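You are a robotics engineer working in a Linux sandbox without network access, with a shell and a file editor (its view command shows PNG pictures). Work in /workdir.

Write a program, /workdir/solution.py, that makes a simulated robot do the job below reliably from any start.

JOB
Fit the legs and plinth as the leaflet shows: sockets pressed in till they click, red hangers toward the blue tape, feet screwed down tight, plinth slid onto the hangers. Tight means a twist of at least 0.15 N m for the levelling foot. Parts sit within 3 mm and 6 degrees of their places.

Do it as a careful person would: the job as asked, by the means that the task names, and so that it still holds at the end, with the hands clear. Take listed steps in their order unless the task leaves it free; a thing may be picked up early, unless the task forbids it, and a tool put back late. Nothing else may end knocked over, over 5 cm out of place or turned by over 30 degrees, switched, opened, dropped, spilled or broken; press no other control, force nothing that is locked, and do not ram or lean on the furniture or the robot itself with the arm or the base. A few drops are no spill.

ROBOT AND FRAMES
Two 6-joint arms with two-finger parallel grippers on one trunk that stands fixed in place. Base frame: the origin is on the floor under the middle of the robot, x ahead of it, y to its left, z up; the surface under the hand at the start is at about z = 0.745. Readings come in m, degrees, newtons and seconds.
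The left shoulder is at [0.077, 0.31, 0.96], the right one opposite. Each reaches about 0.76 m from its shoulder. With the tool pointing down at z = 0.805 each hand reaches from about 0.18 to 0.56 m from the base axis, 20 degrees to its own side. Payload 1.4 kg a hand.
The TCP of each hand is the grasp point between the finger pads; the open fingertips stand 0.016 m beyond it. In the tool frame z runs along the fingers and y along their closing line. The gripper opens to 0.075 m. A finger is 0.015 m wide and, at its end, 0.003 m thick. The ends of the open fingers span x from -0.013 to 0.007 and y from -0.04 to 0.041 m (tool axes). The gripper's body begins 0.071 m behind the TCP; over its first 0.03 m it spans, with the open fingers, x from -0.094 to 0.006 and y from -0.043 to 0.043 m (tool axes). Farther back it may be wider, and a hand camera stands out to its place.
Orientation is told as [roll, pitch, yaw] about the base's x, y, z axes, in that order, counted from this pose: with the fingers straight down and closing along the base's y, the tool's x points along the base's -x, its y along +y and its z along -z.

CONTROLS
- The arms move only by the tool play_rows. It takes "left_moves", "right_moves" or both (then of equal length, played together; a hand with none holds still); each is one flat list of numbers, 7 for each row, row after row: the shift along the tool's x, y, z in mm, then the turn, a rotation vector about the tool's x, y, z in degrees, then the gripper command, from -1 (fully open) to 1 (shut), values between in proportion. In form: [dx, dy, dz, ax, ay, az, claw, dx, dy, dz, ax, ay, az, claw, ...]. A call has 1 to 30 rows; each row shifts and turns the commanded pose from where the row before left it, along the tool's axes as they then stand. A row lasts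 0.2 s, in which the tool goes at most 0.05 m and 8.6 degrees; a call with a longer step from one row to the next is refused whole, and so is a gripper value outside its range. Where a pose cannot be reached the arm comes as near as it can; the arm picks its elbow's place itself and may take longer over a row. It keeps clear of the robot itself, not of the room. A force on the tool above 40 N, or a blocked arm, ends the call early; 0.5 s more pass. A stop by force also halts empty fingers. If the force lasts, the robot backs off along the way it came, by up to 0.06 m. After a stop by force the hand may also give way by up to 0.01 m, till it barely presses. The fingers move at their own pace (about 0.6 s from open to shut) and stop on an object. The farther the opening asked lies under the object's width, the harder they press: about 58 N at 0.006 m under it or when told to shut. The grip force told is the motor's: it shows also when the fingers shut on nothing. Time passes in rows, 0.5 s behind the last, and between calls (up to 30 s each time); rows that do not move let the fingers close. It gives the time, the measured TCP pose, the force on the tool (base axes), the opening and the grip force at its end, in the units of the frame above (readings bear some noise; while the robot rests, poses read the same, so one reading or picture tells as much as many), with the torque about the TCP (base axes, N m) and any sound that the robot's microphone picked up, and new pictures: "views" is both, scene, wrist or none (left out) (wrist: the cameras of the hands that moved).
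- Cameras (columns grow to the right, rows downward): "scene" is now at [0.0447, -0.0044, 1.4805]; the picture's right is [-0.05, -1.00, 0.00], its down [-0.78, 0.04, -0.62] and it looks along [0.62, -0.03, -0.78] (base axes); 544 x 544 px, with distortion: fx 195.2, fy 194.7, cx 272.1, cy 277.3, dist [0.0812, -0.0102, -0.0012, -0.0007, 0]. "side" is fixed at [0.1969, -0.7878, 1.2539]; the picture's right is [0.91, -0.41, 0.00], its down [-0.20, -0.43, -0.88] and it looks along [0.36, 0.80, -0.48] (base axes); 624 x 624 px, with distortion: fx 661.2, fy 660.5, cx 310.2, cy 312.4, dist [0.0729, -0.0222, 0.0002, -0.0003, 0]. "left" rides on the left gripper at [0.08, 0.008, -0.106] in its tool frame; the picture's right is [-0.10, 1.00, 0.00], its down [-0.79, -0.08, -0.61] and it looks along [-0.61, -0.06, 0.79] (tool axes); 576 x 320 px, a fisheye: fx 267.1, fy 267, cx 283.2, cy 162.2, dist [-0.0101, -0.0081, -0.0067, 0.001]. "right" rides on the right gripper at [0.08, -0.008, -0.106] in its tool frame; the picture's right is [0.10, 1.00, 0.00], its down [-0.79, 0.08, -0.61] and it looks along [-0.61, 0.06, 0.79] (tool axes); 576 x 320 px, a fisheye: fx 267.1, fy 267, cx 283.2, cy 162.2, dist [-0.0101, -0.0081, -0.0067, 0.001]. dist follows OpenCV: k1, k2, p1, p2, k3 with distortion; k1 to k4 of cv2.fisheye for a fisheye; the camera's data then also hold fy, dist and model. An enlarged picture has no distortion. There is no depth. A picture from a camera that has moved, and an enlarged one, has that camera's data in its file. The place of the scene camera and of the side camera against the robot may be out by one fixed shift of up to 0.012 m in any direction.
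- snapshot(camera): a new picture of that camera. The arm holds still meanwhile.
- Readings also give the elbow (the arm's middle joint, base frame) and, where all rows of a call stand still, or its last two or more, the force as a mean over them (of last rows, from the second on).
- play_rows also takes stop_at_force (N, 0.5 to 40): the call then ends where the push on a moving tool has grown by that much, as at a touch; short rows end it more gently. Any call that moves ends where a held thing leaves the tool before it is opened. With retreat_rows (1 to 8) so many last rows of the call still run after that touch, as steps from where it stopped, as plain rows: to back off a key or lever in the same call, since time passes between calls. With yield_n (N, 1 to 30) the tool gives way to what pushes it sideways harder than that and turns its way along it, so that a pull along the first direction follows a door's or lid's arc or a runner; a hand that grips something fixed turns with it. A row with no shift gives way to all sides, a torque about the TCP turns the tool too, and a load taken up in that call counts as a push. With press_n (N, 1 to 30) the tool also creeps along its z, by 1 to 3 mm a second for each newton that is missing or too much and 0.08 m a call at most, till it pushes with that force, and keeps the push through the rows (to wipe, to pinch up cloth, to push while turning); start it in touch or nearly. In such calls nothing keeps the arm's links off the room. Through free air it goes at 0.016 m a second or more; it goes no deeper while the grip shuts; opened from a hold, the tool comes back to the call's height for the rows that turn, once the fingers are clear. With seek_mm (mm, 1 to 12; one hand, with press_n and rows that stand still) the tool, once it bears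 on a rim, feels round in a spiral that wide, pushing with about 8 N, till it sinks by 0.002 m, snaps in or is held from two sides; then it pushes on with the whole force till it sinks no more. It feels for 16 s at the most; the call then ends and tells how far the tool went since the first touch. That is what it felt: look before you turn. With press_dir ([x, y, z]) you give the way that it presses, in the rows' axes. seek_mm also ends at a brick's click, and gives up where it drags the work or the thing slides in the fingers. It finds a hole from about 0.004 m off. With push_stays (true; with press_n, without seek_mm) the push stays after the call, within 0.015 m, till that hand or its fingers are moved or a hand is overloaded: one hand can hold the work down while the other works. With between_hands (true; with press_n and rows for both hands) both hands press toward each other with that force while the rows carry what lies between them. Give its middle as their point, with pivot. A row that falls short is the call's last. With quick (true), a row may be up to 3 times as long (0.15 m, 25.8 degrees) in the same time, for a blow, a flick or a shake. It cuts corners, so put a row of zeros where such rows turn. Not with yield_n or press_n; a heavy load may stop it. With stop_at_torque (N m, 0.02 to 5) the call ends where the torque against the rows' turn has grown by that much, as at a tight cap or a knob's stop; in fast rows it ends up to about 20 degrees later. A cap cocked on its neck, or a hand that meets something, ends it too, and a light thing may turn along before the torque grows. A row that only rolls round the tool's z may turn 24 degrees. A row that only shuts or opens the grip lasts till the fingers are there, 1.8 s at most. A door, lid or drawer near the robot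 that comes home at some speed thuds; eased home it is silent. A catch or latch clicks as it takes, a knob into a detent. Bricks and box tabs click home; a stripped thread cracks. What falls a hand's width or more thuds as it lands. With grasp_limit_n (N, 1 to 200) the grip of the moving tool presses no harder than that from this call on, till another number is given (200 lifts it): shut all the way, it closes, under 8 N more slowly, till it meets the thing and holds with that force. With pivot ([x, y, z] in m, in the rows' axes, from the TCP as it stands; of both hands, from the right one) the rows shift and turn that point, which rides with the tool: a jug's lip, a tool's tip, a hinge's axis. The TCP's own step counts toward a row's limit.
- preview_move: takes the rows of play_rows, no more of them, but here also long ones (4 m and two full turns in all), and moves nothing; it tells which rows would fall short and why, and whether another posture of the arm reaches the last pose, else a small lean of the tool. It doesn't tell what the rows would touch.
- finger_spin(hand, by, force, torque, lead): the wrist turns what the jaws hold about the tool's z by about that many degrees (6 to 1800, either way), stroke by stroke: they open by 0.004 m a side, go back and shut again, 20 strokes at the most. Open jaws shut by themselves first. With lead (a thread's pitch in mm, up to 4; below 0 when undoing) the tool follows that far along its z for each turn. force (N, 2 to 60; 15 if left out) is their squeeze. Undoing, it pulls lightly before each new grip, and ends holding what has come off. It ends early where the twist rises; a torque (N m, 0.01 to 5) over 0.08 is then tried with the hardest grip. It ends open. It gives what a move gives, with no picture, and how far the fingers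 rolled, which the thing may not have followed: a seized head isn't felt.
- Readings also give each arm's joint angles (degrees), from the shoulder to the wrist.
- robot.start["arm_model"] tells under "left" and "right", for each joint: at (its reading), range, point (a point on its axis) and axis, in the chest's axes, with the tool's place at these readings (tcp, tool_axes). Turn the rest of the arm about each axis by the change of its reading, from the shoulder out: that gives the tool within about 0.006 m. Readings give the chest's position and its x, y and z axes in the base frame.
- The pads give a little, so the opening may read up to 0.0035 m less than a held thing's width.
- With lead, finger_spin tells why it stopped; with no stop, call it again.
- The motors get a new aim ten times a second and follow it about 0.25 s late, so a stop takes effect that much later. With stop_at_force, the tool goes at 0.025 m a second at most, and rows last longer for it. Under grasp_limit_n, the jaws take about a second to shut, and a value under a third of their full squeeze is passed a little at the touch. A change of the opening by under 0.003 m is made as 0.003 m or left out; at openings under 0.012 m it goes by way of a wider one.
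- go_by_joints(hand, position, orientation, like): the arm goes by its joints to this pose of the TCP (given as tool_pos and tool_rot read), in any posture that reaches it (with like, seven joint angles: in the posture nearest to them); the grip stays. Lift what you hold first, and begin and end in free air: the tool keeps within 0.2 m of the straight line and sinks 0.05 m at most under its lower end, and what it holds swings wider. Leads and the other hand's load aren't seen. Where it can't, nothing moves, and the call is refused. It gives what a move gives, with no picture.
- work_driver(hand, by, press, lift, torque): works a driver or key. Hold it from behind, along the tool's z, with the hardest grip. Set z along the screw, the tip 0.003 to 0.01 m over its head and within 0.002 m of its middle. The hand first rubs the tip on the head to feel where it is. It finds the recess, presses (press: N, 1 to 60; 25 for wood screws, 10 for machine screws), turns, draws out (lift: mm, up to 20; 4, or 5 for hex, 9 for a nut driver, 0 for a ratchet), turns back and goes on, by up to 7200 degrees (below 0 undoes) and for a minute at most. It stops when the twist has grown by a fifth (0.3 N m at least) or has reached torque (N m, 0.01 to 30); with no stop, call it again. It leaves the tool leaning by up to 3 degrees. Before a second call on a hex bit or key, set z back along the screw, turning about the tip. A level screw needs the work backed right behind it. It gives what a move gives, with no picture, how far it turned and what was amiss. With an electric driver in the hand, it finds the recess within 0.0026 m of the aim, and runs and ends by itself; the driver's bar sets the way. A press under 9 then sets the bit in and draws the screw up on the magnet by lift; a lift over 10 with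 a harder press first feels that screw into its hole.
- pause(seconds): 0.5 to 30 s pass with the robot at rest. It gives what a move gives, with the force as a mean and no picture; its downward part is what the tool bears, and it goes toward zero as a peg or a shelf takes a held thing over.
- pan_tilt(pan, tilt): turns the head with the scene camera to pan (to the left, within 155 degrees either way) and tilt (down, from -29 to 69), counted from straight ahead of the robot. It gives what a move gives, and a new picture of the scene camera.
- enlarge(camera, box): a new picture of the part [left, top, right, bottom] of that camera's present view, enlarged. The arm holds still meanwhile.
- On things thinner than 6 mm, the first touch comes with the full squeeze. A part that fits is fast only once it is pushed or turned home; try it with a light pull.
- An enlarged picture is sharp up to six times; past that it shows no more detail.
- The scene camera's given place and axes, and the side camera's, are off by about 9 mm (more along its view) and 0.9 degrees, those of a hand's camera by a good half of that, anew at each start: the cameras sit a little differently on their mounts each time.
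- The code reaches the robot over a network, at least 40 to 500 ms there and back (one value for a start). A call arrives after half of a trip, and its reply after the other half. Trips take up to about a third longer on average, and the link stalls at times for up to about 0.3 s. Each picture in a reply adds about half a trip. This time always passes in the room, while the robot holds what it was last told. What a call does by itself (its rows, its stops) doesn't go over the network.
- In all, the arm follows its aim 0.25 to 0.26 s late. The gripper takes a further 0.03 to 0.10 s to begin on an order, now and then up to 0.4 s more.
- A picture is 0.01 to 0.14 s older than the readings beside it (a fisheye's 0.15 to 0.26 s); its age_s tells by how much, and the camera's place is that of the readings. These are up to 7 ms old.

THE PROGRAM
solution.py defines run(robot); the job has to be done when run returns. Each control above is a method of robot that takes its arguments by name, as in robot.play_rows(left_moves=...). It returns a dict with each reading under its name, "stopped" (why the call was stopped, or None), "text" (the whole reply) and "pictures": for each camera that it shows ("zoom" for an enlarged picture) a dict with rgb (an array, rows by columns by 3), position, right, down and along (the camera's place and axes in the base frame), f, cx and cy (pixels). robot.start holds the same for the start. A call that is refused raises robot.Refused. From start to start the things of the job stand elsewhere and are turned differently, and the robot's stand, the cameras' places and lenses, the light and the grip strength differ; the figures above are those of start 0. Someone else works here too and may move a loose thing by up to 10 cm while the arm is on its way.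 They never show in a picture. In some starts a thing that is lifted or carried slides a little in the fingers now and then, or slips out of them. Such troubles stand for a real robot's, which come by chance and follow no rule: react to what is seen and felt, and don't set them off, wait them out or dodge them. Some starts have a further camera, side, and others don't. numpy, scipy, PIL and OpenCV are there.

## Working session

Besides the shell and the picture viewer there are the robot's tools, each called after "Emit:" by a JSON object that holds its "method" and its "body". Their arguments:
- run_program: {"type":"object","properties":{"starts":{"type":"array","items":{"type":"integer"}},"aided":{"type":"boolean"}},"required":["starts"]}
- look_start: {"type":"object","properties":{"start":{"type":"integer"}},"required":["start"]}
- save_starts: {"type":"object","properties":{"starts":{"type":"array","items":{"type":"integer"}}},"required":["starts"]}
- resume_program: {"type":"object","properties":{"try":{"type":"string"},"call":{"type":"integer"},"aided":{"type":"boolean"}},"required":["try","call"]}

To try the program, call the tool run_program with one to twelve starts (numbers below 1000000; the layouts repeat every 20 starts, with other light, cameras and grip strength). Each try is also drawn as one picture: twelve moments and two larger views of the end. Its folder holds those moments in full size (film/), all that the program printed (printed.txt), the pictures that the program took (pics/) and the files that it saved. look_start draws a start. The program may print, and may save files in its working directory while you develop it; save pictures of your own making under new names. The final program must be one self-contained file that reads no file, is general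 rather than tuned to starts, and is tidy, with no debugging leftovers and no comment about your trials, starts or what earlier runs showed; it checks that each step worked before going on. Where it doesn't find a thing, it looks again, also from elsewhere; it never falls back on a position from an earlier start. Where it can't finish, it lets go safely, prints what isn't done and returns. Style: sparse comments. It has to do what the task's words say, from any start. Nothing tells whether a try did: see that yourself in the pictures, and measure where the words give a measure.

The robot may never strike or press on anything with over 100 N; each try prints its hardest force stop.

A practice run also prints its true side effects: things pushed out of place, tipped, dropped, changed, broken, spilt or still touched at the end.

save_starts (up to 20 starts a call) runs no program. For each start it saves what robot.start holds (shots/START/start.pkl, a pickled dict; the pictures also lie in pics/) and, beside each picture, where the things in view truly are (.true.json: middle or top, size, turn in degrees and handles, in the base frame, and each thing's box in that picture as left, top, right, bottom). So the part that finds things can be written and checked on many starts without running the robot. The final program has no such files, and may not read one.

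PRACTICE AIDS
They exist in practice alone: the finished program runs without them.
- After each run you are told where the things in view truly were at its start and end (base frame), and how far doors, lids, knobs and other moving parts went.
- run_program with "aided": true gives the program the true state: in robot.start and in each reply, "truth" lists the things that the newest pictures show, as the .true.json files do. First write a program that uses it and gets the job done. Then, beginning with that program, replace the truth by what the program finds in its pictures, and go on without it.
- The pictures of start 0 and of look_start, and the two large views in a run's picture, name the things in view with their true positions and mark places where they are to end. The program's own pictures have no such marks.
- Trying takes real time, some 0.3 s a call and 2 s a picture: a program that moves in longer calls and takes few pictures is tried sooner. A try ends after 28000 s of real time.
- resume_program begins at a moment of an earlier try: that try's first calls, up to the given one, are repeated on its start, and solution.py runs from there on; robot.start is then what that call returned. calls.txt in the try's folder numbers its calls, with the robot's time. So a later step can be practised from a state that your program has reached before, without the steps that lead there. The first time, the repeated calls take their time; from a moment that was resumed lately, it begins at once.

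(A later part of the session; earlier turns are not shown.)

Emit:
{"method": "run_program", "body": {"starts": [520,541,562,583,604,625,646,667,688,709]}}

```text
start 520: the program ran to its end; ended at 1797 s after 1088 calls; force stops 0; side effects: none; picture: runs/036_start520/film.png
truly, at the start (base frame, m): upturned unit floor middle [0.517, -0.01, 0.765], turned -94.0 degrees; square leg post middle [0.562, 0.248, 0.793], turned -9.0 degrees; square leg post middle [0.431, 0.195, 0.793], turned 44.0 degrees; square leg post middle [0.526, 0.348, 0.793], turned 71.0 degrees; square leg post middle [0.356, 0.234, 0.793], turned -1.0 degrees; plinth hanger middle [0.383, -0.244, 0.762], turned -170.0 degrees; plinth hanger middle [0.454, -0.301, 0.762], turned -27.0 degrees; short plinth middle [0.497, -0.403, 0.798], turned 179.0 degrees; knock in leg socket middle [0.352, 0.385, 0.768], turned 53.0 degrees; knock in leg socket middle [0.645, 0.336, 0.772], turned -64.0 degrees; knock in leg socket middle [0.428, 0.286, 0.772], turned -30.0 degrees; knock in leg socket middle [0.642, 0.256, 0.772], turned -154.0 degrees; levelling foot middle [0.599, -0.224, 0.769], turned -91.0 degrees; levelling foot middle [0.357, -0.317, 0.768], turned 0.0 degrees; levelling foot middle [0.519, -0.223, 0.769], turned -91.0 degrees; levelling foot middle [0.518, -0.303, 0.769], turned -91.0 degrees
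truly, at the end (base frame, m): upturned unit floor middle [0.441, 0.01, 0.765], turned -114.0 degrees; square leg post middle [0.338, -0.038, 0.817], turned -115.0 degrees; square leg post middle [0.522, 0.067, 0.817], turned 66.0 degrees; square leg post middle [0.454, -0.089, 0.817], turned 66.0 degrees; square leg post middle [0.406, 0.118, 0.817], turned -115.0 degrees; plinth hanger middle [0.461, -0.092, 0.808], turned -114.0 degrees; plinth hanger middle [0.529, 0.064, 0.808], turned -114.0 degrees; short plinth middle [0.522, -0.027, 0.818], turned -113.0 degrees; knock in leg socket middle [0.406, 0.118, 0.782], turned -24.0 degrees; knock in leg socket middle [0.455, -0.088, 0.782], turned -114.0 degrees; knock in leg socket middle [0.338, -0.038, 0.782], turned -24.0 degrees; knock in leg socket middle [0.523, 0.067, 0.782], turned 156.0 degrees; levelling foot middle [0.406, 0.118, 0.855], turned -33.0 degrees; levelling foot middle [0.522, 0.067, 0.855], turned 82.0 degrees; levelling foot middle [0.454, -0.089, 0.855], turned -111.0 degrees; levelling foot middle [0.338, -0.038, 0.855], turned 156.0 degrees

start 541: the program ran to its end; ended at 2360 s after 1352 calls; force stops 0; side effects: none; picture: runs/036_start541/film.png
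truly, at the start (base frame, m): upturned unit floor middle [0.565, -0.04, 0.765], turned -90.0 degrees; square leg post middle [0.604, 0.152, 0.793], turned 105.0 degrees; square leg post middle [0.409, 0.194, 0.793], turned -72.0 degrees; square leg post middle [0.397, 0.306, 0.793], turned 64.0 degrees; square leg post middle [0.766, 0.306, 0.758], turned 11.0 degrees; plinth hanger middle [0.4, -0.038, 0.762], turned -148.0 degrees; plinth hanger middle [0.502, -0.317, 0.762], turned -176.0 degrees; short plinth middle [0.55, -0.421, 0.798], turned 180.0 degrees; knock in leg socket middle [0.648, 0.328, 0.772], turned 7.0 degrees; knock in leg socket middle [0.519, 0.39, 0.768], turned 85.0 degrees; knock in leg socket middle [0.468, 0.27, 0.772], turned 117.0 degrees; knock in leg socket middle [0.513, 0.169, 0.773], turned 117.0 degrees; levelling foot middle [0.415, -0.233, 0.768], turned -171.0 degrees; levelling foot middle [0.686, -0.348, 0.768], turned -9.0 degrees; levelling foot middle [0.568, -0.277, 0.769], turned 39.0 degrees; levelling foot middle [0.577, -0.366, 0.768], turned -14.0 degrees
truly, at the end (base frame, m): upturned unit floor middle [0.486, -0.011, 0.765], turned -128.0 degrees; square leg post middle [0.48, 0.102, 0.817], turned 50.0 degrees; square leg post middle [0.473, -0.11, 0.817], turned 141.0 degrees; square leg post middle [0.579, 0.023, 0.817], turned 51.0 degrees; square leg post middle [0.374, -0.03, 0.817], turned -129.0 degrees; plinth hanger middle [0.479, -0.115, 0.808], turned -131.0 degrees; plinth hanger middle [0.585, 0.018, 0.808], turned -131.0 degrees; short plinth middle [0.554, -0.069, 0.818], turned -129.0 degrees; knock in leg socket middle [0.579, 0.023, 0.782], turned -38.0 degrees; knock in leg socket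 middle [0.48, 0.102, 0.782], turned -38.0 degrees; knock in leg socket middle [0.374, -0.031, 0.782], turned 142.0 degrees; knock in leg socket middle [0.473, -0.11, 0.782], turned -128.0 degrees; levelling foot middle [0.579, 0.023, 0.855], turned -139.0 degrees; levelling foot middle [0.374, -0.03, 0.855], turned -35.0 degrees; levelling foot middle [0.473, -0.11, 0.855], turned 58.0 degrees; levelling foot middle [0.48, 0.102, 0.855], turned 79.0 degrees

start 562: the program ran to its end; ended at 1919 s after 1246 calls; force stops 0; side effects: none; picture: runs/036_start562/film.png
truly, at the start (base frame, m): upturned unit floor middle [0.509, -0.059, 0.765], turned -90.0 degrees; square leg post middle [0.421, 0.161, 0.793], turned -97.0 degrees; square leg post middle [0.442, 0.252, 0.793], turned 167.0 degrees; square leg post middle [0.343, 0.291, 0.793], turned -47.0 degrees; square leg post middle [0.353, 0.118, 0.793], turned 20.0 degrees; plinth hanger middle [0.342, -0.201, 0.762], turned -65.0 degrees; plinth hanger middle [0.43, -0.383, 0.762], turned 79.0 degrees; short plinth middle [0.495, -0.439, 0.798], turned -180.0 degrees; knock in leg socket middle [0.51, 0.312, 0.772], turned -79.0 degrees; knock in leg socket middle [0.532, 0.232, 0.773], turned -129.0 degrees; knock in leg socket middle [0.367, 0.375, 0.768], turned 2.0 degrees; knock in leg socket middle [0.624, 0.328, 0.772], turned -30.0 degrees; levelling foot middle [0.622, -0.277, 0.769], turned -173.0 degrees; levelling foot middle [0.607, -0.365, 0.769], turned 127.0 degrees; levelling foot middle [0.451, -0.263, 0.768], turned -179.0 degrees; levelling foot middle [0.515, -0.339, 0.769], turned -90.0 degrees
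truly, at the end (base frame, m): upturned unit floor middle [0.425, -0.032, 0.765], turned -117.0 degrees; square leg post middle [0.433, -0.132, 0.817], turned -27.0 degrees; square leg post middle [0.32, -0.074, 0.817], turned 62.0 degrees; square leg post middle [0.51, 0.02, 0.817], turned -27.0 degrees; square leg post middle [0.396, 0.078, 0.817], turned -118.0 degrees; plinth hanger middle [0.516, 0.017, 0.808], turned -117.0 degrees; plinth hanger middle [0.44, -0.135, 0.808], turned -117.0 degrees; short plinth middle [0.504, -0.073, 0.818], turned -117.0 degrees; knock in leg socket middle [0.32, -0.074, 0.782], turned 153.0 degrees; knock in leg socket middle [0.434, -0.131, 0.782], turned -117.0 degrees; knock in leg socket middle [0.397, 0.078, 0.782], turned -117.0 degrees; knock in leg socket middle [0.51, 0.021, 0.782], turned -27.0 degrees; levelling foot middle [0.51, 0.02, 0.855], turned -106.0 degrees; levelling foot middle [0.32, -0.074, 0.855], turned 133.0 degrees; levelling foot middle [0.433, -0.132, 0.855], turned -176.0 degrees; levelling foot middle [0.396, 0.078, 0.855], turned -43.0 degrees

start 583: the program ran to its end; ended at 1256 s after 745 calls; force stops 0; side effects: none; picture: runs/036_start583/film.png
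truly, at the start (base frame, m): upturned unit floor middle [0.408, 0.012, 0.765], turned -90.0 degrees; square leg post middle [0.45, 0.293, 0.793], turned 175.0 degrees; square leg post middle [0.272, 0.409, 0.793], turned -164.0 degrees; square leg post middle [0.264, 0.225, 0.793], turned -134.0 degrees; square leg post middle [0.243, 0.017, 0.793], turned 135.0 degrees; plinth hanger middle [0.236, -0.301, 0.761], turned -116.0 degrees; plinth hanger middle [0.345, -0.258, 0.762], turned 157.0 degrees; short plinth middle [0.431, -0.337, 0.798], turned 6.0 degrees; knock in leg socket middle [0.552, 0.386, 0.768], turned 136.0 degrees; knock in leg socket middle [0.366, 0.349, 0.772], turned 25.0 degrees; knock in leg socket middle [0.454, 0.392, 0.772], turned -93.0 degrees; knock in leg socket middle [0.281, 0.333, 0.772], turned 164.0 degrees; levelling foot middle [0.543, -0.162, 0.768], turned -170.0 degrees; levelling foot middle [0.496, -0.267, 0.769], turned -90.0 degrees; levelling foot middle [0.348, -0.168, 0.768], turned 14.0 degrees; levelling foot middle [0.416, -0.268, 0.769], turned -90.0 degrees
truly, at the end (base frame, m): upturned unit floor middle [0.35, -0.024, 0.765], turned -69.0 degrees; square leg post middle [0.369, 0.075, 0.818], turned 20.0 degrees; square leg post middle [0.309, -0.13, 0.818], turned 112.0 degrees; square leg post middle [0.25, 0.03, 0.818], turned 111.0 degrees; square leg post middle [0.429, -0.085, 0.817], turned 20.0 degrees; plinth hanger middle [0.393, -0.465, 0.753], turned 58.0 degrees; plinth hanger middle [0.436, -0.083, 0.808], turned -70.0 degrees; short plinth middle [0.431, -0.337, 0.798], turned 6.0 degrees; knock in leg socket middle [0.429, -0.085, 0.782], turned 21.0 degrees; knock in leg socket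 middle [0.31, -0.13, 0.783], turned -69.0 degrees; knock in leg socket middle [0.25, 0.03, 0.783], turned -159.0 degrees; knock in leg socket middle [0.369, 0.074, 0.783], turned -159.0 degrees; levelling foot middle [0.543, -0.162, 0.768], turned -170.0 degrees; levelling foot middle [0.496, -0.267, 0.769], turned -90.0 degrees; levelling foot middle [0.484, -0.374, 0.768], turned -89.0 degrees; levelling foot middle [0.416, -0.268, 0.769], turned -90.0 degrees
Giving up: the arm cannot get there
Not done: 1 x hanger, 4 x foot, 1 x plinth

start 604: the program ran to its end; ended at 2169 s after 1141 calls; force stops 0; side effects: none; picture: runs/036_start604/film.png
truly, at the start (base frame, m): upturned unit floor middle [0.433, 0.06, 0.765], turned -13.0 degrees; square leg post middle [0.52, 0.25, 0.793], turned -122.0 degrees; square leg post middle [0.39, 0.463, 0.793], turned 22.0 degrees; square leg post middle [0.303, 0.383, 0.793], turned 21.0 degrees; square leg post middle [0.574, 0.24, 0.793], turned 12.0 degrees; plinth hanger middle [0.318, -0.133, 0.762], turned -77.0 degrees; plinth hanger middle [0.363, -0.255, 0.762], turned -28.0 degrees; short plinth middle [0.45, -0.321, 0.798], turned -180.0 degrees; knock in leg socket middle [0.588, 0.313, 0.772], turned 38.0 degrees; knock in leg socket middle [0.46, 0.483, 0.768], turned -98.0 degrees; knock in leg socket middle [0.545, 0.418, 0.772], turned 21.0 degrees; knock in leg socket middle [0.455, 0.275, 0.773], turned -90.0 degrees; levelling foot middle [0.55, -0.14, 0.769], turned -90.0 degrees; levelling foot middle [0.552, -0.256, 0.769], turned 145.0 degrees; levelling foot middle [0.46, -0.164, 0.769], turned -48.0 degrees; levelling foot middle [0.448, -0.267, 0.768], turned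 -173.0 degrees
truly, at the end (base frame, m): upturned unit floor middle [0.448, 0.061, 0.765], turned -17.0 degrees; square leg post middle [0.507, -0.037, 0.817], turned -107.0 degrees; square leg post middle [0.383, 0.136, 0.817], turned -16.0 degrees; square leg post middle [0.545, 0.085, 0.817], turned 74.0 degrees; square leg post middle [0.345, 0.015, 0.817], turned 161.0 degrees; plinth hanger middle [0.547, 0.092, 0.808], turned -13.0 degrees; plinth hanger middle [0.385, 0.143, 0.808], turned -13.0 degrees; short plinth middle [0.472, 0.147, 0.818], turned -17.0 degrees; knock in leg socket middle [0.545, 0.085, 0.782], turned -17.0 degrees; knock in leg socket middle [0.345, 0.014, 0.782], turned 73.0 degrees; knock in leg socket middle [0.507, -0.036, 0.782], turned -17.0 degrees; knock in leg socket middle [0.383, 0.136, 0.782], turned 163.0 degrees; levelling foot middle [0.345, 0.015, 0.855], turned 142.0 degrees; levelling foot middle [0.383, 0.136, 0.855], turned -64.0 degrees; levelling foot middle [0.507, -0.037, 0.855], turned 91.0 degrees; levelling foot middle [0.545, 0.085, 0.855], turned 111.0 degrees

start 625: the program ran to its end; ended at 2516 s after 1261 calls; force stops 0; side effects: none; picture: runs/036_start625/film.png
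truly, at the start (base frame, m): upturned unit floor middle [0.513, 0.101, 0.765], turned -89.0 degrees; square leg post middle [0.47, 0.519, 0.793], turned -93.0 degrees; square leg post middle [0.34, 0.279, 0.793], turned 156.0 degrees; square leg post middle [0.442, 0.339, 0.793], turned -90.0 degrees; square leg post middle [0.682, 0.331, 0.777], turned -178.0 degrees; plinth hanger middle [0.345, -0.101, 0.762], turned -43.0 degrees; plinth hanger middle [0.451, -0.176, 0.762], turned -160.0 degrees; short plinth middle [0.507, -0.28, 0.798], turned -179.0 degrees; knock in leg socket middle [0.34, 0.382, 0.768], turned 92.0 degrees; knock in leg socket middle [0.587, 0.318, 0.773], turned -89.0 degrees; knock in leg socket middle [0.488, 0.453, 0.772], turned -166.0 degrees; knock in leg socket middle [0.401, 0.504, 0.772], turned -92.0 degrees; levelling foot middle [0.428, -0.087, 0.768], turned 159.0 degrees; levelling foot middle [0.652, -0.155, 0.768], turned 131.0 degrees; levelling foot middle [0.328, 0.085, 0.759], turned -47.0 degrees; levelling foot middle [0.525, -0.207, 0.769], turned -19.0 degrees
truly, at the end (base frame, m): upturned unit floor middle [0.444, 0.13, 0.765], turned -91.0 degrees; square leg post middle [0.368, 0.047, 0.817], turned 177.0 degrees; square leg post middle [0.495, 0.044, 0.817], turned 89.0 degrees; square leg post middle [0.498, 0.214, 0.817], turned -1.0 degrees; square leg post middle [0.371, 0.217, 0.818], turned 87.0 degrees; plinth hanger middle [0.503, 0.044, 0.808], turned -91.0 degrees; plinth hanger middle [0.506, 0.214, 0.808], turned -91.0 degrees; short plinth middle [0.534, 0.129, 0.818], turned -91.0 degrees; knock in leg socket middle [0.498, 0.214, 0.782], turned -91.0 degrees; knock in leg socket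 middle [0.495, 0.044, 0.782], turned -91.0 degrees; knock in leg socket middle [0.371, 0.217, 0.783], turned 179.0 degrees; knock in leg socket middle [0.368, 0.047, 0.782], turned 89.0 degrees; levelling foot middle [0.495, 0.044, 0.855], turned -170.0 degrees; levelling foot middle [0.368, 0.047, 0.855], turned 122.0 degrees; levelling foot middle [0.498, 0.214, 0.855], turned 86.0 degrees; levelling foot middle [0.371, 0.217, 0.856], turned 83.0 degrees

start 646: the program ran to its end; ended at 2325 s after 1123 calls; force stops 0; side effects: none; picture: runs/036_start646/film.png
truly, at the start (base frame, m): upturned unit floor middle [0.456, 0.078, 0.765], turned -91.0 degrees; square leg post middle [0.519, 0.409, 0.793], turned -2.0 degrees; square leg post middle [0.307, 0.121, 0.793], turned -178.0 degrees; square leg post middle [0.389, 0.35, 0.793], turned -37.0 degrees; square leg post middle [0.342, 0.316, 0.793], turned 16.0 degrees; plinth hanger middle [0.407, -0.141, 0.762], turned -150.0 degrees; plinth hanger middle [0.376, -0.21, 0.762], turned -94.0 degrees; short plinth middle [0.435, -0.302, 0.798], turned 179.0 degrees; knock in leg socket middle [0.459, 0.466, 0.772], turned 39.0 degrees; knock in leg socket middle [0.283, 0.218, 0.768], turned 81.0 degrees; knock in leg socket middle [0.295, 0.449, 0.772], turned -61.0 degrees; knock in leg socket middle [0.552, 0.464, 0.772], turned -100.0 degrees; levelling foot middle [0.571, -0.136, 0.769], turned 34.0 degrees; levelling foot middle [0.537, -0.203, 0.769], turned -91.0 degrees; levelling foot middle [0.484, -0.138, 0.769], turned -80.0 degrees; levelling foot middle [0.475, -0.249, 0.768], turned -105.0 degrees
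truly, at the end (base frame, m): upturned unit floor middle [0.373, 0.081, 0.765], turned -110.0 degrees; square leg post middle [0.45, 0.144, 0.817], turned 160.0 degrees; square leg post middle [0.274, 0.026, 0.817], turned 69.0 degrees; square leg post middle [0.331, 0.187, 0.817], turned 160.0 degrees; square leg post middle [0.393, -0.016, 0.817], turned -20.0 degrees; plinth hanger middle [0.457, 0.141, 0.808], turned -110.0 degrees; plinth hanger middle [0.4, -0.019, 0.808], turned -110.0 degrees; short plinth middle [0.456, 0.052, 0.818], turned -109.0 degrees; knock in leg socket middle [0.274, 0.026, 0.782], turned -110.0 degrees; knock in leg socket middle [0.393, -0.016, 0.782], turned 70.0 degrees; knock in leg socket middle [0.331, 0.187, 0.782], turned 160.0 degrees; knock in leg socket middle [0.45, 0.144, 0.782], turned 160.0 degrees; levelling foot middle [0.331, 0.187, 0.855], turned 106.0 degrees; levelling foot middle [0.275, 0.026, 0.855], turned 4.0 degrees; levelling foot middle [0.393, -0.016, 0.855], turned 4.0 degrees; levelling foot middle [0.45, 0.144, 0.855], turned -94.0 degrees

start 667: the program ran to its end; ended at 1886 s after 1114 calls; force stops 0; side effects: none; picture: runs/036_start667/film.png
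truly, at the start (base frame, m): upturned unit floor middle [0.414, 0.109, 0.765], turned -91.0 degrees; square leg post middle [0.254, 0.204, 0.793], turned -71.0 degrees; square leg post middle [0.262, 0.293, 0.793], turned -14.0 degrees; square leg post middle [0.494, 0.293, 0.793], turned 62.0 degrees; square leg post middle [0.306, 0.592, 0.758], turned -6.0 degrees; plinth hanger middle [0.243, 0.0, 0.762], turned 137.0 degrees; plinth hanger middle [0.342, -0.161, 0.762], turned 79.0 degrees; short plinth middle [0.523, -0.302, 0.798], turned 25.0 degrees; knock in leg socket middle [0.498, 0.452, 0.772], turned 107.0 degrees; knock in leg socket middle [0.53, 0.367, 0.772], turned -144.0 degrees; knock in leg socket middle [0.244, 0.403, 0.768], turned -71.0 degrees; knock in leg socket middle [0.365, 0.541, 0.768], turned 168.0 degrees; levelling foot middle [0.215, -0.142, 0.767], turned -87.0 degrees; levelling foot middle [0.427, -0.143, 0.769], turned 68.0 degrees; levelling foot middle [0.566, -0.132, 0.759], turned 86.0 degrees; levelling foot middle [0.33, -0.305, 0.769], turned 96.0 degrees
truly, at the end (base frame, m): upturned unit floor middle [0.41, 0.108, 0.765], turned -92.0 degrees; square leg post middle [0.465, 0.191, 0.817], turned -2.0 degrees; square leg post middle [0.332, 0.026, 0.817], turned -94.0 degrees; square leg post middle [0.458, 0.021, 0.817], turned 88.0 degrees; square leg post middle [0.338, 0.196, 0.817], turned 86.0 degrees; plinth hanger middle [0.466, 0.021, 0.808], turned -90.0 degrees; plinth hanger middle [0.472, 0.192, 0.808], turned -92.0 degrees; short plinth middle [0.499, 0.107, 0.818], turned -92.0 degrees; knock in leg socket middle [0.331, 0.026, 0.782], turned -92.0 degrees; knock in leg socket middle [0.458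, 0.021, 0.782], turned 178.0 degrees; knock in leg socket middle [0.465, 0.191, 0.782], turned -92.0 degrees; knock in leg socket middle [0.338, 0.196, 0.782], turned 88.0 degrees; levelling foot middle [0.338, 0.196, 0.855], turned 74.0 degrees; levelling foot middle [0.465, 0.191, 0.855], turned 142.0 degrees; levelling foot middle [0.332, 0.026, 0.855], turned 64.0 degrees; levelling foot middle [0.458, 0.021, 0.855], turned -132.0 degrees

start 688: the program ran to its end; ended at 2119 s after 1198 calls; force stops 0; side effects: none; picture: runs/036_start688/film.png
truly, at the start (base frame, m): upturned unit floor middle [0.458, -0.034, 0.765], turned -89.0 degrees; square leg post middle [0.399, 0.173, 0.793], turned -80.0 degrees; square leg post middle [0.295, 0.03, 0.793], turned -25.0 degrees; square leg post middle [0.565, 0.246, 0.793], turned -55.0 degrees; square leg post middle [0.521, 0.248, 0.793], turned -86.0 degrees; plinth hanger middle [0.297, -0.35, 0.762], turned -58.0 degrees; plinth hanger middle [0.386, -0.296, 0.762], turned 8.0 degrees; short plinth middle [0.45, -0.415, 0.798], turned -179.0 degrees; knock in leg socket middle [0.427, 0.39, 0.768], turned -33.0 degrees; knock in leg socket middle [0.417, 0.282, 0.773], turned -25.0 degrees; knock in leg socket middle [0.279, 0.312, 0.768], turned 84.0 degrees; knock in leg socket middle [0.538, 0.383, 0.768], turned -100.0 degrees; levelling foot middle [0.499, -0.225, 0.769], turned 12.0 degrees; levelling foot middle [0.586, -0.316, 0.768], turned -152.0 degrees; levelling foot middle [0.293, -0.238, 0.768], turned 57.0 degrees; levelling foot middle [0.459, -0.29, 0.769], turned -9.0 degrees
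truly, at the end (base frame, m): upturned unit floor middle [0.389, -0.068, 0.765], turned -90.0 degrees; square leg post middle [0.44, -0.154, 0.817], turned -90.0 degrees; square leg post middle [0.441, 0.016, 0.817], turned 0.0 degrees; square leg post middle [0.312, -0.153, 0.819], turned 178.0 degrees; square leg post middle [0.314, 0.017, 0.817], turned 178.0 degrees; plinth hanger middle [0.447, -0.155, 0.808], turned -91.0 degrees; plinth hanger middle [0.448, 0.015, 0.808], turned -91.0 degrees; short plinth middle [0.477, -0.071, 0.818], turned -90.0 degrees; knock in leg socket middle [0.313, -0.153, 0.784], turned 180.0 degrees; knock in leg socket middle [0.314, 0.017, 0.782], turned 0.0 degrees; knock in leg socket middle [0.44, -0.154, 0.782], turned 0.0 degrees; knock in leg socket middle [0.441, 0.016, 0.782], turned 90.0 degrees; levelling foot middle [0.44, -0.154, 0.855], turned 40.0 degrees; levelling foot middle [0.314, 0.017, 0.855], turned -70.0 degrees; levelling foot middle [0.441, 0.016, 0.855], turned -139.0 degrees; levelling foot middle [0.311, -0.154, 0.857], turned 48.0 degrees

start 709: the program ran to its end; ended at 1761 s after 1066 calls; force stops 0; side effects: none; picture: runs/036_start709/film.png
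truly, at the start (base frame, m): upturned unit floor middle [0.413, 0.097, 0.765], turned -90.0 degrees; square leg post middle [0.367, 0.578, 0.758], turned 66.0 degrees; square leg post middle [0.355, 0.402, 0.793], turned -179.0 degrees; square leg post middle [0.302, 0.479, 0.793], turned -95.0 degrees; square leg post middle [0.417, 0.378, 0.793], turned -63.0 degrees; plinth hanger middle [0.261, -0.099, 0.762], turned -61.0 degrees; plinth hanger middle [0.352, -0.233, 0.762], turned 88.0 degrees; short plinth middle [0.4, -0.283, 0.798], turned -180.0 degrees; knock in leg socket middle [0.242, 0.351, 0.768], turned 110.0 degrees; knock in leg socket middle [0.527, 0.286, 0.772], turned 46.0 degrees; knock in leg socket middle [0.56, 0.414, 0.768], turned -6.0 degrees; knock in leg socket middle [0.446, 0.503, 0.772], turned -92.0 degrees; levelling foot middle [0.566, -0.165, 0.759], turned -136.0 degrees; levelling foot middle [0.467, -0.161, 0.769], turned 1.0 degrees; levelling foot middle [0.357, -0.144, 0.768], turned -14.0 degrees; levelling foot middle [0.289, -0.177, 0.768], turned -99.0 degrees
truly, at the end (base frame, m): upturned unit floor middle [0.341, 0.074, 0.765], turned -102.0 degrees; square leg post middle [0.251, 0.007, 0.817], turned -103.0 degrees; square leg post middle [0.285, 0.173, 0.817], turned 77.0 degrees; square leg post middle [0.375, -0.02, 0.817], turned 168.0 degrees; square leg post middle [0.409, 0.147, 0.817], turned 168.0 degrees; plinth hanger middle [0.416, 0.145, 0.808], turned -103.0 degrees; plinth hanger middle [0.382, -0.022, 0.808], turned -102.0 degrees; short plinth middle [0.428, 0.054, 0.818], turned -102.0 degrees; knock in leg socket middle [0.375, -0.019, 0.782], turned 78.0 degrees; knock in leg socket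 middle [0.251, 0.006, 0.782], turned -12.0 degrees; knock in leg socket middle [0.409, 0.147, 0.782], turned -12.0 degrees; knock in leg socket middle [0.285, 0.173, 0.782], turned -102.0 degrees; levelling foot middle [0.285, 0.173, 0.855], turned -69.0 degrees; levelling foot middle [0.251, 0.007, 0.855], turned -9.0 degrees; levelling foot middle [0.375, -0.02, 0.855], turned -11.0 degrees; levelling foot middle [0.409, 0.147, 0.855], turned 154.0 degrees
```

```bash
cd /workdir && md5sum solution.py && ls runs/036_start583 && head -c 1500 runs/036_start583/calls.txt && for s in 520 541 562 583 604 625 646 667 688 709; do echo $s $(grep -ci "snap\|click" runs/036_start$s/calls.txt) $(cat runs/036_start$s/printed.txt | head -3); done
```

```text
1df24df0aea82cc5f6e7b2047ea5e50c  solution.py
calls.txt
film
film.png
pics
printed.txt
solution.py
1 4.3 s play_rows
2 8.0 s play_rows
3 8.2 s snapshot
4 8.5 s enlarge
5 8.8 s enlarge
6 9.1 s enlarge
7 9.5 s enlarge
8 9.8 s enlarge
9 10.1 s enlarge
10 10.5 s enlarge
11 10.8 s enlarge
12 11.1 s enlarge
13 11.4 s enlarge
14 28.2 s play_rows
15 32.2 s play_rows
16 32.4 s enlarge
17 32.8 s enlarge
18 38.7 s play_rows
19 38.9 s enlarge
20 42.8 s play_rows
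21 43.0 s enlarge
22 46.3 s play_rows
23 46.5 s enlarge
24 50.0 s play_rows
25 52.6 s play_rows
26 55.3 s play_rows
27 59.3 s play_rows
28 59.5 s enlarge
29 60.0 s enlarge
30 65.8 s play_rows
31 66.0 s enlarge
32 69.8 s play_rows
33 70.1 s enlarge
34 73.4 s play_rows
35 73.6 s enlarge
36 77.0 s play_rows
37 79.7 s play_rows
38 79.9 s snapshot
39 80.2 s enlarge
40 80.5 s enlarge
41 80.9 s enlarge
42 81.2 s enlarge
43 81.5 s enlarge
44 81.8 s enlarge
45 82.1 s enlarge
46 82.4 s enlarge
47 82.7 s enlarge
48 83.0 s enlarge
49 93.7 s play_rows
50 96.7 s play_rows
51 96.8 s enlarge
52 98.3 s play_rows
53 99.1 s play_rows
54 100.5 s play_rows
55 101.3 s play_rows
56 102.2 s play_rows
57 103.8 s play_rows
58 105.3 s play_rows
59 111.2 s play_rows
60 111.4 s enlarge
61 111.7 s enlarge
62 113.3 s play_rows
63 114.4 s play_rows
64 115.4 s play_rows
65 115.6 s enlarge
66 115.9 s enlarge
67 117.3 s play_rows
68 118.2 s play_rows
69 125.0 s play_rows
70 128.1 s play_rows
71 128.2 s enlarge
72 128.5 s enlarge
73 131.0 s play_rows
74 132.9 s play_rows
75 134.7 s play_rows
76 135.6 s play_rows
77 137.1 s play_rows
78 138.6 s play_rows
79 138.8520 4
541 7
562 4
583 11 Giving up: the arm cannot get there Not done: 1 x hanger, 4 x foot, 1 x plinth
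604 3
625 4
646 6
667 3
688 4
709 4
```

View /workdir/runs/036_start583/film.png

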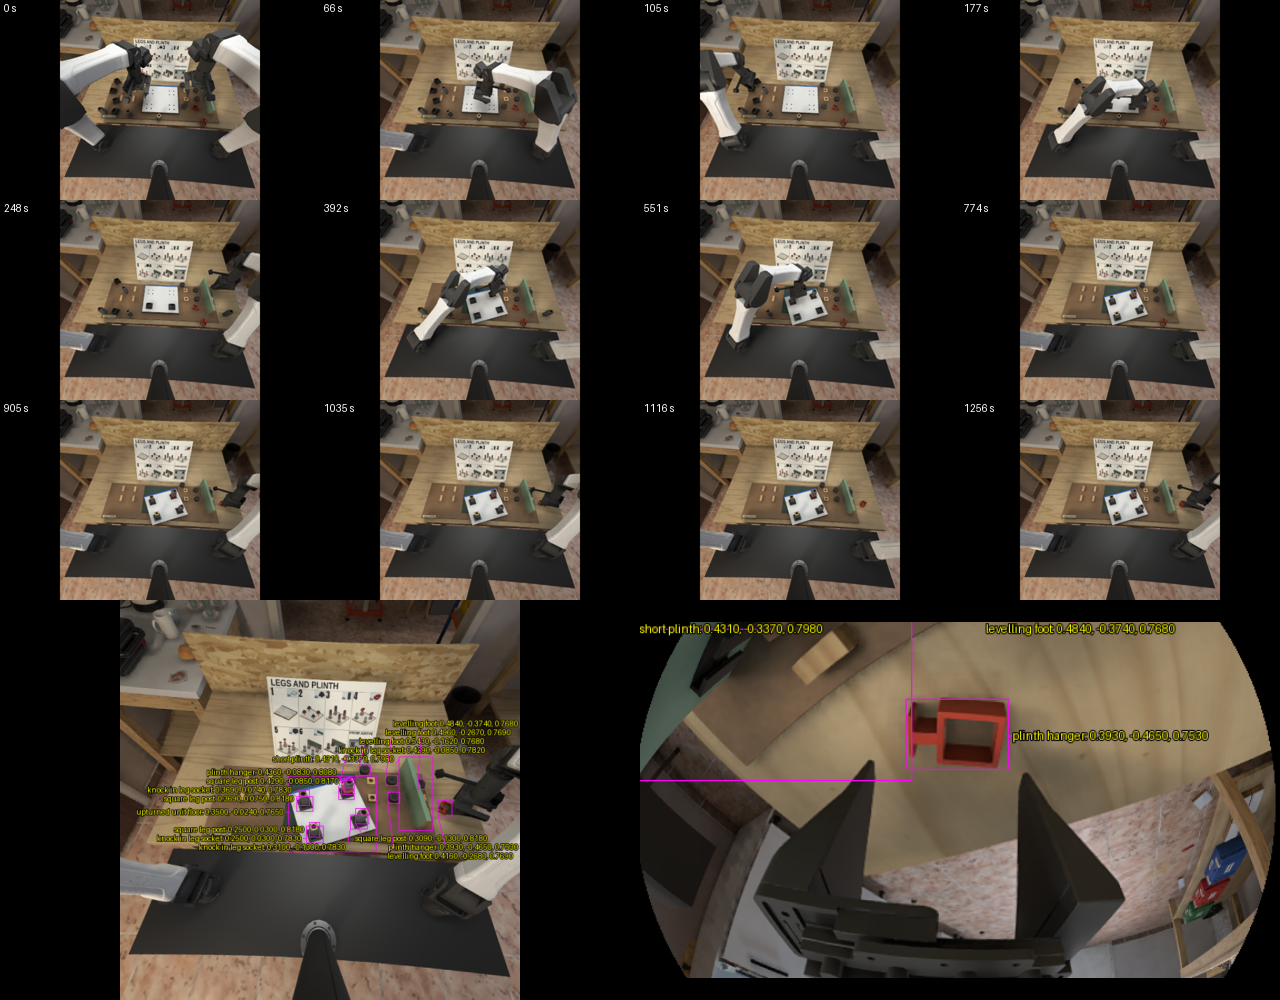

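```bash
cd /workdir && awk '{printf "%s:%s:%s ", $1, $2, substr($4,1,4)} END {print ""}' <(sed -n '520,745p' runs/036_start583/calls.txt) | fold -w 220; ls runs/036_start583/pics | tail -30 | tr '\n' ' '; cat $(ls runs/036_start583/pics/*.json | tail -1)
```

```text
520:868.1:play 521:872.5:play 522:872.7:enla 523:876.0:play 524:876.2:enla 525:877.5:play 526:878.4:play 527:879.8:play 528:880.6:play 529:881.5:play 530:883.0:play 531:884.4:play 532:891.2:play 533:892.3:play 534:893.6:
play 535:894.9:play 536:896.6:play 537:903.5:play 538:903.7:enla 539:905.3:play 540:906.2:play 541:907.1:play 542:909.7:play 543:910.6:play 544:912.1:play 545:913.6:play 546:918.1:play 547:920.8:play 548:921.0:snap 549:9
21.3:enla 550:921.7:enla 551:921.9:enla 552:922.2:enla 553:922.5:enla 554:922.9:enla 555:923.2:enla 556:923.5:enla 557:923.8:enla 558:924.1:enla 559:930.8:play 560:933.5:play 561:933.8:enla 562:937.2:play 563:937.4:enla 
564:938.8:play 565:939.6:play 566:941.0:play 567:942.0:play 568:942.9:play 569:944.4:play 570:945.7:play 571:952.5:play 572:953.6:play 573:954.9:play 574:956.3:play 575:958.2:play 576:964.9:play 577:965.2:enla 578:966.8:
play 579:967.8:play 580:968.7:play 581:971.2:play 582:972.3:play 583:973.8:play 584:975.3:play 585:979.8:play 586:982.5:play 587:982.8:snap 588:983.1:enla 589:983.4:enla 590:983.7:enla 591:984.0:enla 592:984.3:enla 593:9
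84.6:enla 594:984.9:enla 595:985.2:enla 596:985.5:enla 597:985.8:enla 598:992.3:play 599:996.6:play 600:996.8:enla 601:1000.9:play 602:1001.1:enla 603:1002.4:play 604:1003.3:play 605:1004.6:play 606:1005.5:play 607:1006.
4:play 608:1008.4:play 609:1009.7:play 610:1016.5:play 611:1017.6:play 612:1018.9:play 613:1020.2:play 614:1022.1:play 615:1028.8:play 616:1029.0:enla 617:1030.6:play 618:1031.5:play 619:1032.4:play 620:1034.9:play 621:1
036.0:play 622:1037.5:play 623:1039.1:play 624:1043.4:play 625:1046.1:play 626:1046.3:snap 627:1046.6:enla 628:1047.0:enla 629:1047.3:enla 630:1047.6:enla 631:1047.9:enla 632:1048.2:enla 633:1048.5:enla 634:1048.8:enla 6
35:1049.1:enla 636:1049.4:enla 637:1055.8:play 638:1060.2:play 639:1060.4:enla 640:1064.3:play 641:1064.5:enla 642:1066.0:play 643:1066.9:play 644:1068.2:play 645:1069.1:play 646:1070.6:play 647:1071.9:play 648:1078.7:pl
ay 649:1079.8:play 650:1081.1:play 651:1082.6:play 652:1084.7:play 653:1091.8:play 654:1098.1:play 655:1098.3:enla 656:1099.8:play 657:1100.8:play 658:1101.8:play 659:1104.3:play 660:1105.4:play 661:1106.9:play 662:1108.
4:play 663:1112.7:play 664:1115.4:play 665:1115.6:snap 666:1115.9:enla 667:1116.2:enla 668:1116.5:enla 669:1116.8:enla 670:1117.1:enla 671:1117.4:enla 672:1117.7:enla 673:1118.0:enla 674:1118.3:enla 675:1118.6:enla 676:1
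124.9:play 677:1128.4:play 678:1128.6:enla 679:1132.6:play 680:1132.8:enla 681:1134.1:play 682:1135.0:play 683:1136.4:play 684:1137.3:play 685:1138.2:play 686:1139.7:play 687:1141.0:play 688:1147.8:play 689:1154.4:play 6
90:1156.0:play 691:1157.5:play 692:1159.4:play 693:1166.3:play 694:1171.6:play 695:1171.8:enla 696:1173.4:play 697:1174.3:play 698:1175.2:play 699:1177.7:play 700:1178.8:play 701:1180.3:play 702:1181.8:play 703:1186.2:pl
ay 704:1188.9:play 705:1189.1:snap 706:1189.4:enla 707:1189.7:enla 708:1190.0:enla 709:1190.3:enla 710:1190.6:enla 711:1190.9:enla 712:1191.2:enla 713:1191.5:enla 714:1191.8:enla 715:1192.1:enla 716:1198.3:play 717:1202.
6:play 718:1202.8:enla 719:1206.6:play 720:1206.8:enla 721:1208.1:play 722:1209.1:play 723:1210.4:play 724:1211.3:play 725:1212.8:play 726:1214.1:play 727:1220.9:play 728:1227.6:play 729:1228.9:play 730:1230.2:play 731:1
231.9:play 732:1238.8:play 733:1245.2:play 734:1245.3:enla 735:1247.0:play 736:1247.9:play 737:1248.8:play 738:1251.3:play 739:1252.4:play 740:1253.9:play 741:1255.5:play 
748_zoom.json 748_zoom.png 759_scene.json 759_scene.png 760_zoom.json 760_zoom.png 761_zoom.json 761_zoom.png 762_zoom.json 762_zoom.png 763_zoom.json 763_zoom.png 764_zoom.json 764_zoom.png 765_zoom.json 765_zoom.png 766_zoom.json 766_zoom.png 767_zoom.json 767_zoom.png 768_zoom.json 768_zoom.png 769_zoom.json 769_zoom.png 772_zoom.json 772_zoom.png 774_zoom.json 774_zoom.png 788_zoom.json 788_zoom.png {"position": [0.435, -0.3888, 0.8883], "right": [0.8862, -0.4631, 0.0178], "down": [-0.3135, -0.5706, 0.759], "along": [-0.3413, -0.6782, -0.6508], "f": 715.8, "cx": 292.0, "cy": 366.8, "age_s": 0.234}
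```

```bash
cd /workdir && cat st.py sh.py lg.sh; grep -l "cannot get there" runs/*/log.txt | head -20; grep -h "cannot get there" runs/0[23]*/log.txt | wc -l
```

```text
import glob,pickle,re,sys,time
for _f in sorted(glob.glob('/workdir/src/*.py')): exec(compile(open(_f).read(),_f,'exec'))
np.set_printoptions(precision=2,suppress=True,linewidth=200)
def log(*a): print(*a)
def mmdeg(x): return x*np.r_[[1000]*3,[57.3]*3]
KN={k.name:k for k in PARTS+(BOARD,TRAY,LEAFLET)}
class Dummy:
    def __init__(s): s.start=pickle.load(open('/workdir/shots/0/start.pkl','rb'))
def load(run,n=None):
    S=pickle.load(open(f'/workdir/runs/{run}/states.pkl','rb'));n=max(k for k in S if n is None or k<=n);st=S[n];job=Job(Dummy());s=job.scene
    for a,(e,m,o,c,l) in zip(job.arms,st['arms']): a.errors,a.mount,a.ordered,a.claw,a.read=e,m,o,c,o
    s.fix=st['fix'];s.board=Thing(BOARD,st['board']);s.tray=Thing(TRAY,st['tray']);s.leaflet=Thing(LEAFLET,st['leaflet']);s.loose=[Thing(KN[k],T) for k,T in st['loose']]
    for p,(has,at,done) in zip(s.places,st['places']):
        if has: p.fill(Thing(p.kind,np.eye(4)),at[2,3]-p.T[2,3]);p.done=done
    s.move_board(s.board.T);return job
import sys,glob,cv2,numpy as np
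run=sys.argv[1];sel=sys.argv[2:]
fs=sorted(glob.glob(f'/workdir/runs/{run}/dbg_*.jpg'))
w=400;cols=4
if sel and sel[0].startswith('w'): w=int(sel[0][1:]);cols=1600//w;sel=sel[1:]
if sel:
    want=set()
    for s in sel:
        a=s.split('-');want|=set(range(int(a[0]),int(a[-1])+1))
    fs=[f for f in fs if int(f.split('dbg_')[1].split('_')[0]) in want]
ims=[cv2.imread(f) for f in fs];ims=[cv2.resize(i,(w,w),interpolation=cv2.INTER_AREA) for i in ims];cols=min(cols,len(ims))
while len(ims)%cols: ims.append(ims[0]*0)
cv2.imwrite('/tmp/a.png',np.vstack([np.hstack(ims[i:i+cols]) for i in range(0,len(ims),cols)]))
#!/bin/sh
# lg.sh RUN [from] [to] : compact log
f=runs/$1/log.txt
awk -v a=${2:-0} -v b=${3:-99999} '{if(substr($1,1,1)=="[")n=substr($1,2)+0; if(n>=a&&n<=b)print}' $f | sed -e 's/  */ /g; s/\[ /[/g; s/ \]/]/g; s/stopped in row//g; s/the commanded pose is now the measured one//g' | cut -c1-${W:-200}
runs/014_start0/log.txt
runs/014_start15/log.txt
runs/017_start100/log.txt
runs/017_start103/log.txt
runs/017_start108/log.txt
runs/020_start123/log.txt
runs/025_start203/log.txt
runs/027_start301/log.txt
runs/034_start301/log.txt
16
```

```bash
cd /workdir && for r in 020_start123 025_start203 027_start301; do echo == $r; grep -B9 "cannot get there" runs/$r/log.txt | sed -e 's/  */ /g' | cut -c1-260 | head -24; done
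```

```text
== 020_start123
[483 968] #117 floor 0.95 0.81/1516 [-0.1 -0.3 0.5 -0.3 -0.2 -0.2]
[483 968] #118 fitted hanger 0.90/137 [-0.5 -0.2 -0.9 -3.3 -0.7 1. ]
[483 968] inspect hanger [-0.35 -0.14 -0.19] lean 3.38 felt 0.0 False
[483 968] STEP hanger 9
[483 968] board effort 1.64 0
[483 968] MOVE right hanger 124.72 False [ 0.24 -0.3 0.75] [ 0.28 -0.05 0.77] 24.1 30.0
[484 977] ! ["right hand out of reach, approached as far as the arm can: row 19 (row 19: the arm would meet the robot's body; short by 0.011 m and 0.0 degrees)"]
[486 980] ! ["right hand out of reach, approached as far as the arm can: row 4 (row 4: the arm would meet the robot's body; short by 0.013 m and 0.0 degrees)"]
[488 983] ! ["right hand out of reach, approached as far as the arm can: row 4 (row 4: the arm would meet the robot's body; short by 0.014 m and 0.0 degrees)"]
[489 984] TROUBLE the arm cannot get there
== 025_start203
[376 712] #89 floor 0.99 0.70/1520 [ 0.6 -1.9 0.3 0.2 -0.9 -0.2]
[376 712] #90 fitted hanger 0.91/134 [ 0.3 -0.3 -0.7 -2.4 -2.2 0.3]
[376 712] inspect hanger [ 0.02 0.01 -0.41] lean 3.23 felt 0.0 False
[376 712] STEP hanger 9
[376 712] board effort 2.44 0
[376 712] MOVE right hanger 24.64 False [ 0.24 -0.31 0.75] [ 0.28 -0.06 0.77] 33.68 30.0
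[377 720] ! ["right hand out of reach, approached as far as the arm can: row 23 (row 23: the arm would meet the robot's body; short by 0.017 m and 0.0 degrees)"]
[379 722] ! ["right hand out of reach, approached as far as the arm can: row 3 (row 3: the arm would meet the robot's body; short by 0.014 m and 0.0 degrees)"]
[381 724] ! ["right hand out of reach, approached as far as the arm can: row 3 (row 3: the arm would meet the robot's body; short by 0.013 m and 0.0 degrees)"]
[382 725] TROUBLE the arm cannot get there
--
[398 737] MOVE right hanger 24.36 False [ 0.24 -0.31 0.75] [ 0.28 -0.06 0.77] 33.47 30.0
[400 755] ! ["right hand out of reach, approached as far as the arm can: row 23 (row 23: the arm would meet the robot's body; short by 0.004 m and 0.0 degrees)"]
[402 757] ! ["right hand out of reach, approached as far as the arm can: row 3 (row 3: the arm would meet the robot's body; short by 0.013 m and 0.0 degrees)"]
[404 760] ! ["right hand out of reach, approached as far as the arm can: row 3 (row 3: the arm would meet the robot's body; short by 0.014 m and 0.0 degrees)"]
[404 760] ! rest refused ~~~~~~~~~~~~^^
Refused: it found no way there; nothing moved

[404 760] TROUBLE the arm cannot get there
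== 027_start301
[532 1023] STEP hanger 8
[532 1023] board effort 25.86 32.52
[532 1023] MOVE right hanger 3.38 True [ 0.42 -0.5 0.74] [ 0.5 -0.1 0.8] 15.0 15.0
[535 1031] #112 locate hanger 0.91/200 [ -7. 12.4 15.6 -26.6 -85.9 20.7]
[535 1031] STEP hanger 8
[535 1031] board effort 25.86 32.52
[535 1031] MOVE right hanger 23.89 False [ 0.41 -0.49 0.76] [ 0.44 -0.42 0.75] 51.76 37.5
[537 1040] #113 locate hanger 0.97/243 [ 0.3 2. 0.5 -0.5 0.8 0.2]
[541 1046] take [ 0.01 -0.13 0.04 0.04 -0.16 0.11] width 49.5 50.2
[545 1057] TROUBLE the arm cannot get there
--
[1325 2450] MORE missing [0, 0, 0, 0, 1] []
[1327 2456] MORE missing [0, 0, 0, 0, 1] []
[1329 2460] MORE missing [0, 0, 0, 0, 1] []
[1331 2467] MORE missing [0, 0, 0, 0, 1] []
[1333 2474] MORE missing [0, 0, 0, 0, 1] []
[1338 2489] MORE missing [0, 0, 0, 0, 1] []
[1340 2495] MORE missing [0, 0, 0, 0, 1] []
[1342 2502] MORE missing [0, 0, 0, 0, 1] []
[1344 2506] MORE missing [0, 0, 0, 0, 1] []
[1347 2520] TROUBLE the arm cannot get there
--
[1366 2552] MORE missing [0, 0, 0, 0, 1] []
[1368 2558] MORE missing [0, 0, 0, 0, 1] []
```

```bash
cd /workdir && grep -h "inspect socket" runs/02[3-7]_*/log.txt runs/034_*/log.txt | sed -e 's/[][]/ /g' | awk '{print $(NF), int($7*2+100.5)/2-50}' | sort | uniq -c | sort -k2,2 -k3,3n; grep -h " press " runs/02[3-7]_*/log.txt runs/034_*/log.txt | sed -e 's/.*\] *\(None\|[a-z]\)/\1/' | sort | uniq -c | sort -rn | head
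```

```text
      2 False 0
      1 False 0.5
      3 False 1
      1 False 4
      1 False 5
      2 False 5.5
      1 False 6
      1 False 8.5
      1 True -3.5
      3 True -2
      1 True -1.5
      7 True -1
     18 True -0.5
     46 True 0
     55 True 0.5
     26 True 1
      4 True 1.5
      1 True 2
    222 None 
    153 None snap
      6 stopped in row 6 (left hand): the arm was blocked; the commanded pose is now the measured one snap
      6 stopped in row 6 (left hand): the arm was blocked; the commanded pose is now the measured one 
      2 stopped in row 6 (right hand): the arm was blocked; the commanded pose is now the measured one 
      1 stopped in row 5 (right hand): the arm was blocked; the commanded pose is now the measured one 
      1 stopped in row 5 (left hand): the arm was blocked; the commanded pose is now the measured one 
      1 stopped in row 4 (left hand): the force on the tool passed its limit at 40 N (the readings are from after the stop); the commanded pose is now the measured one snap
```

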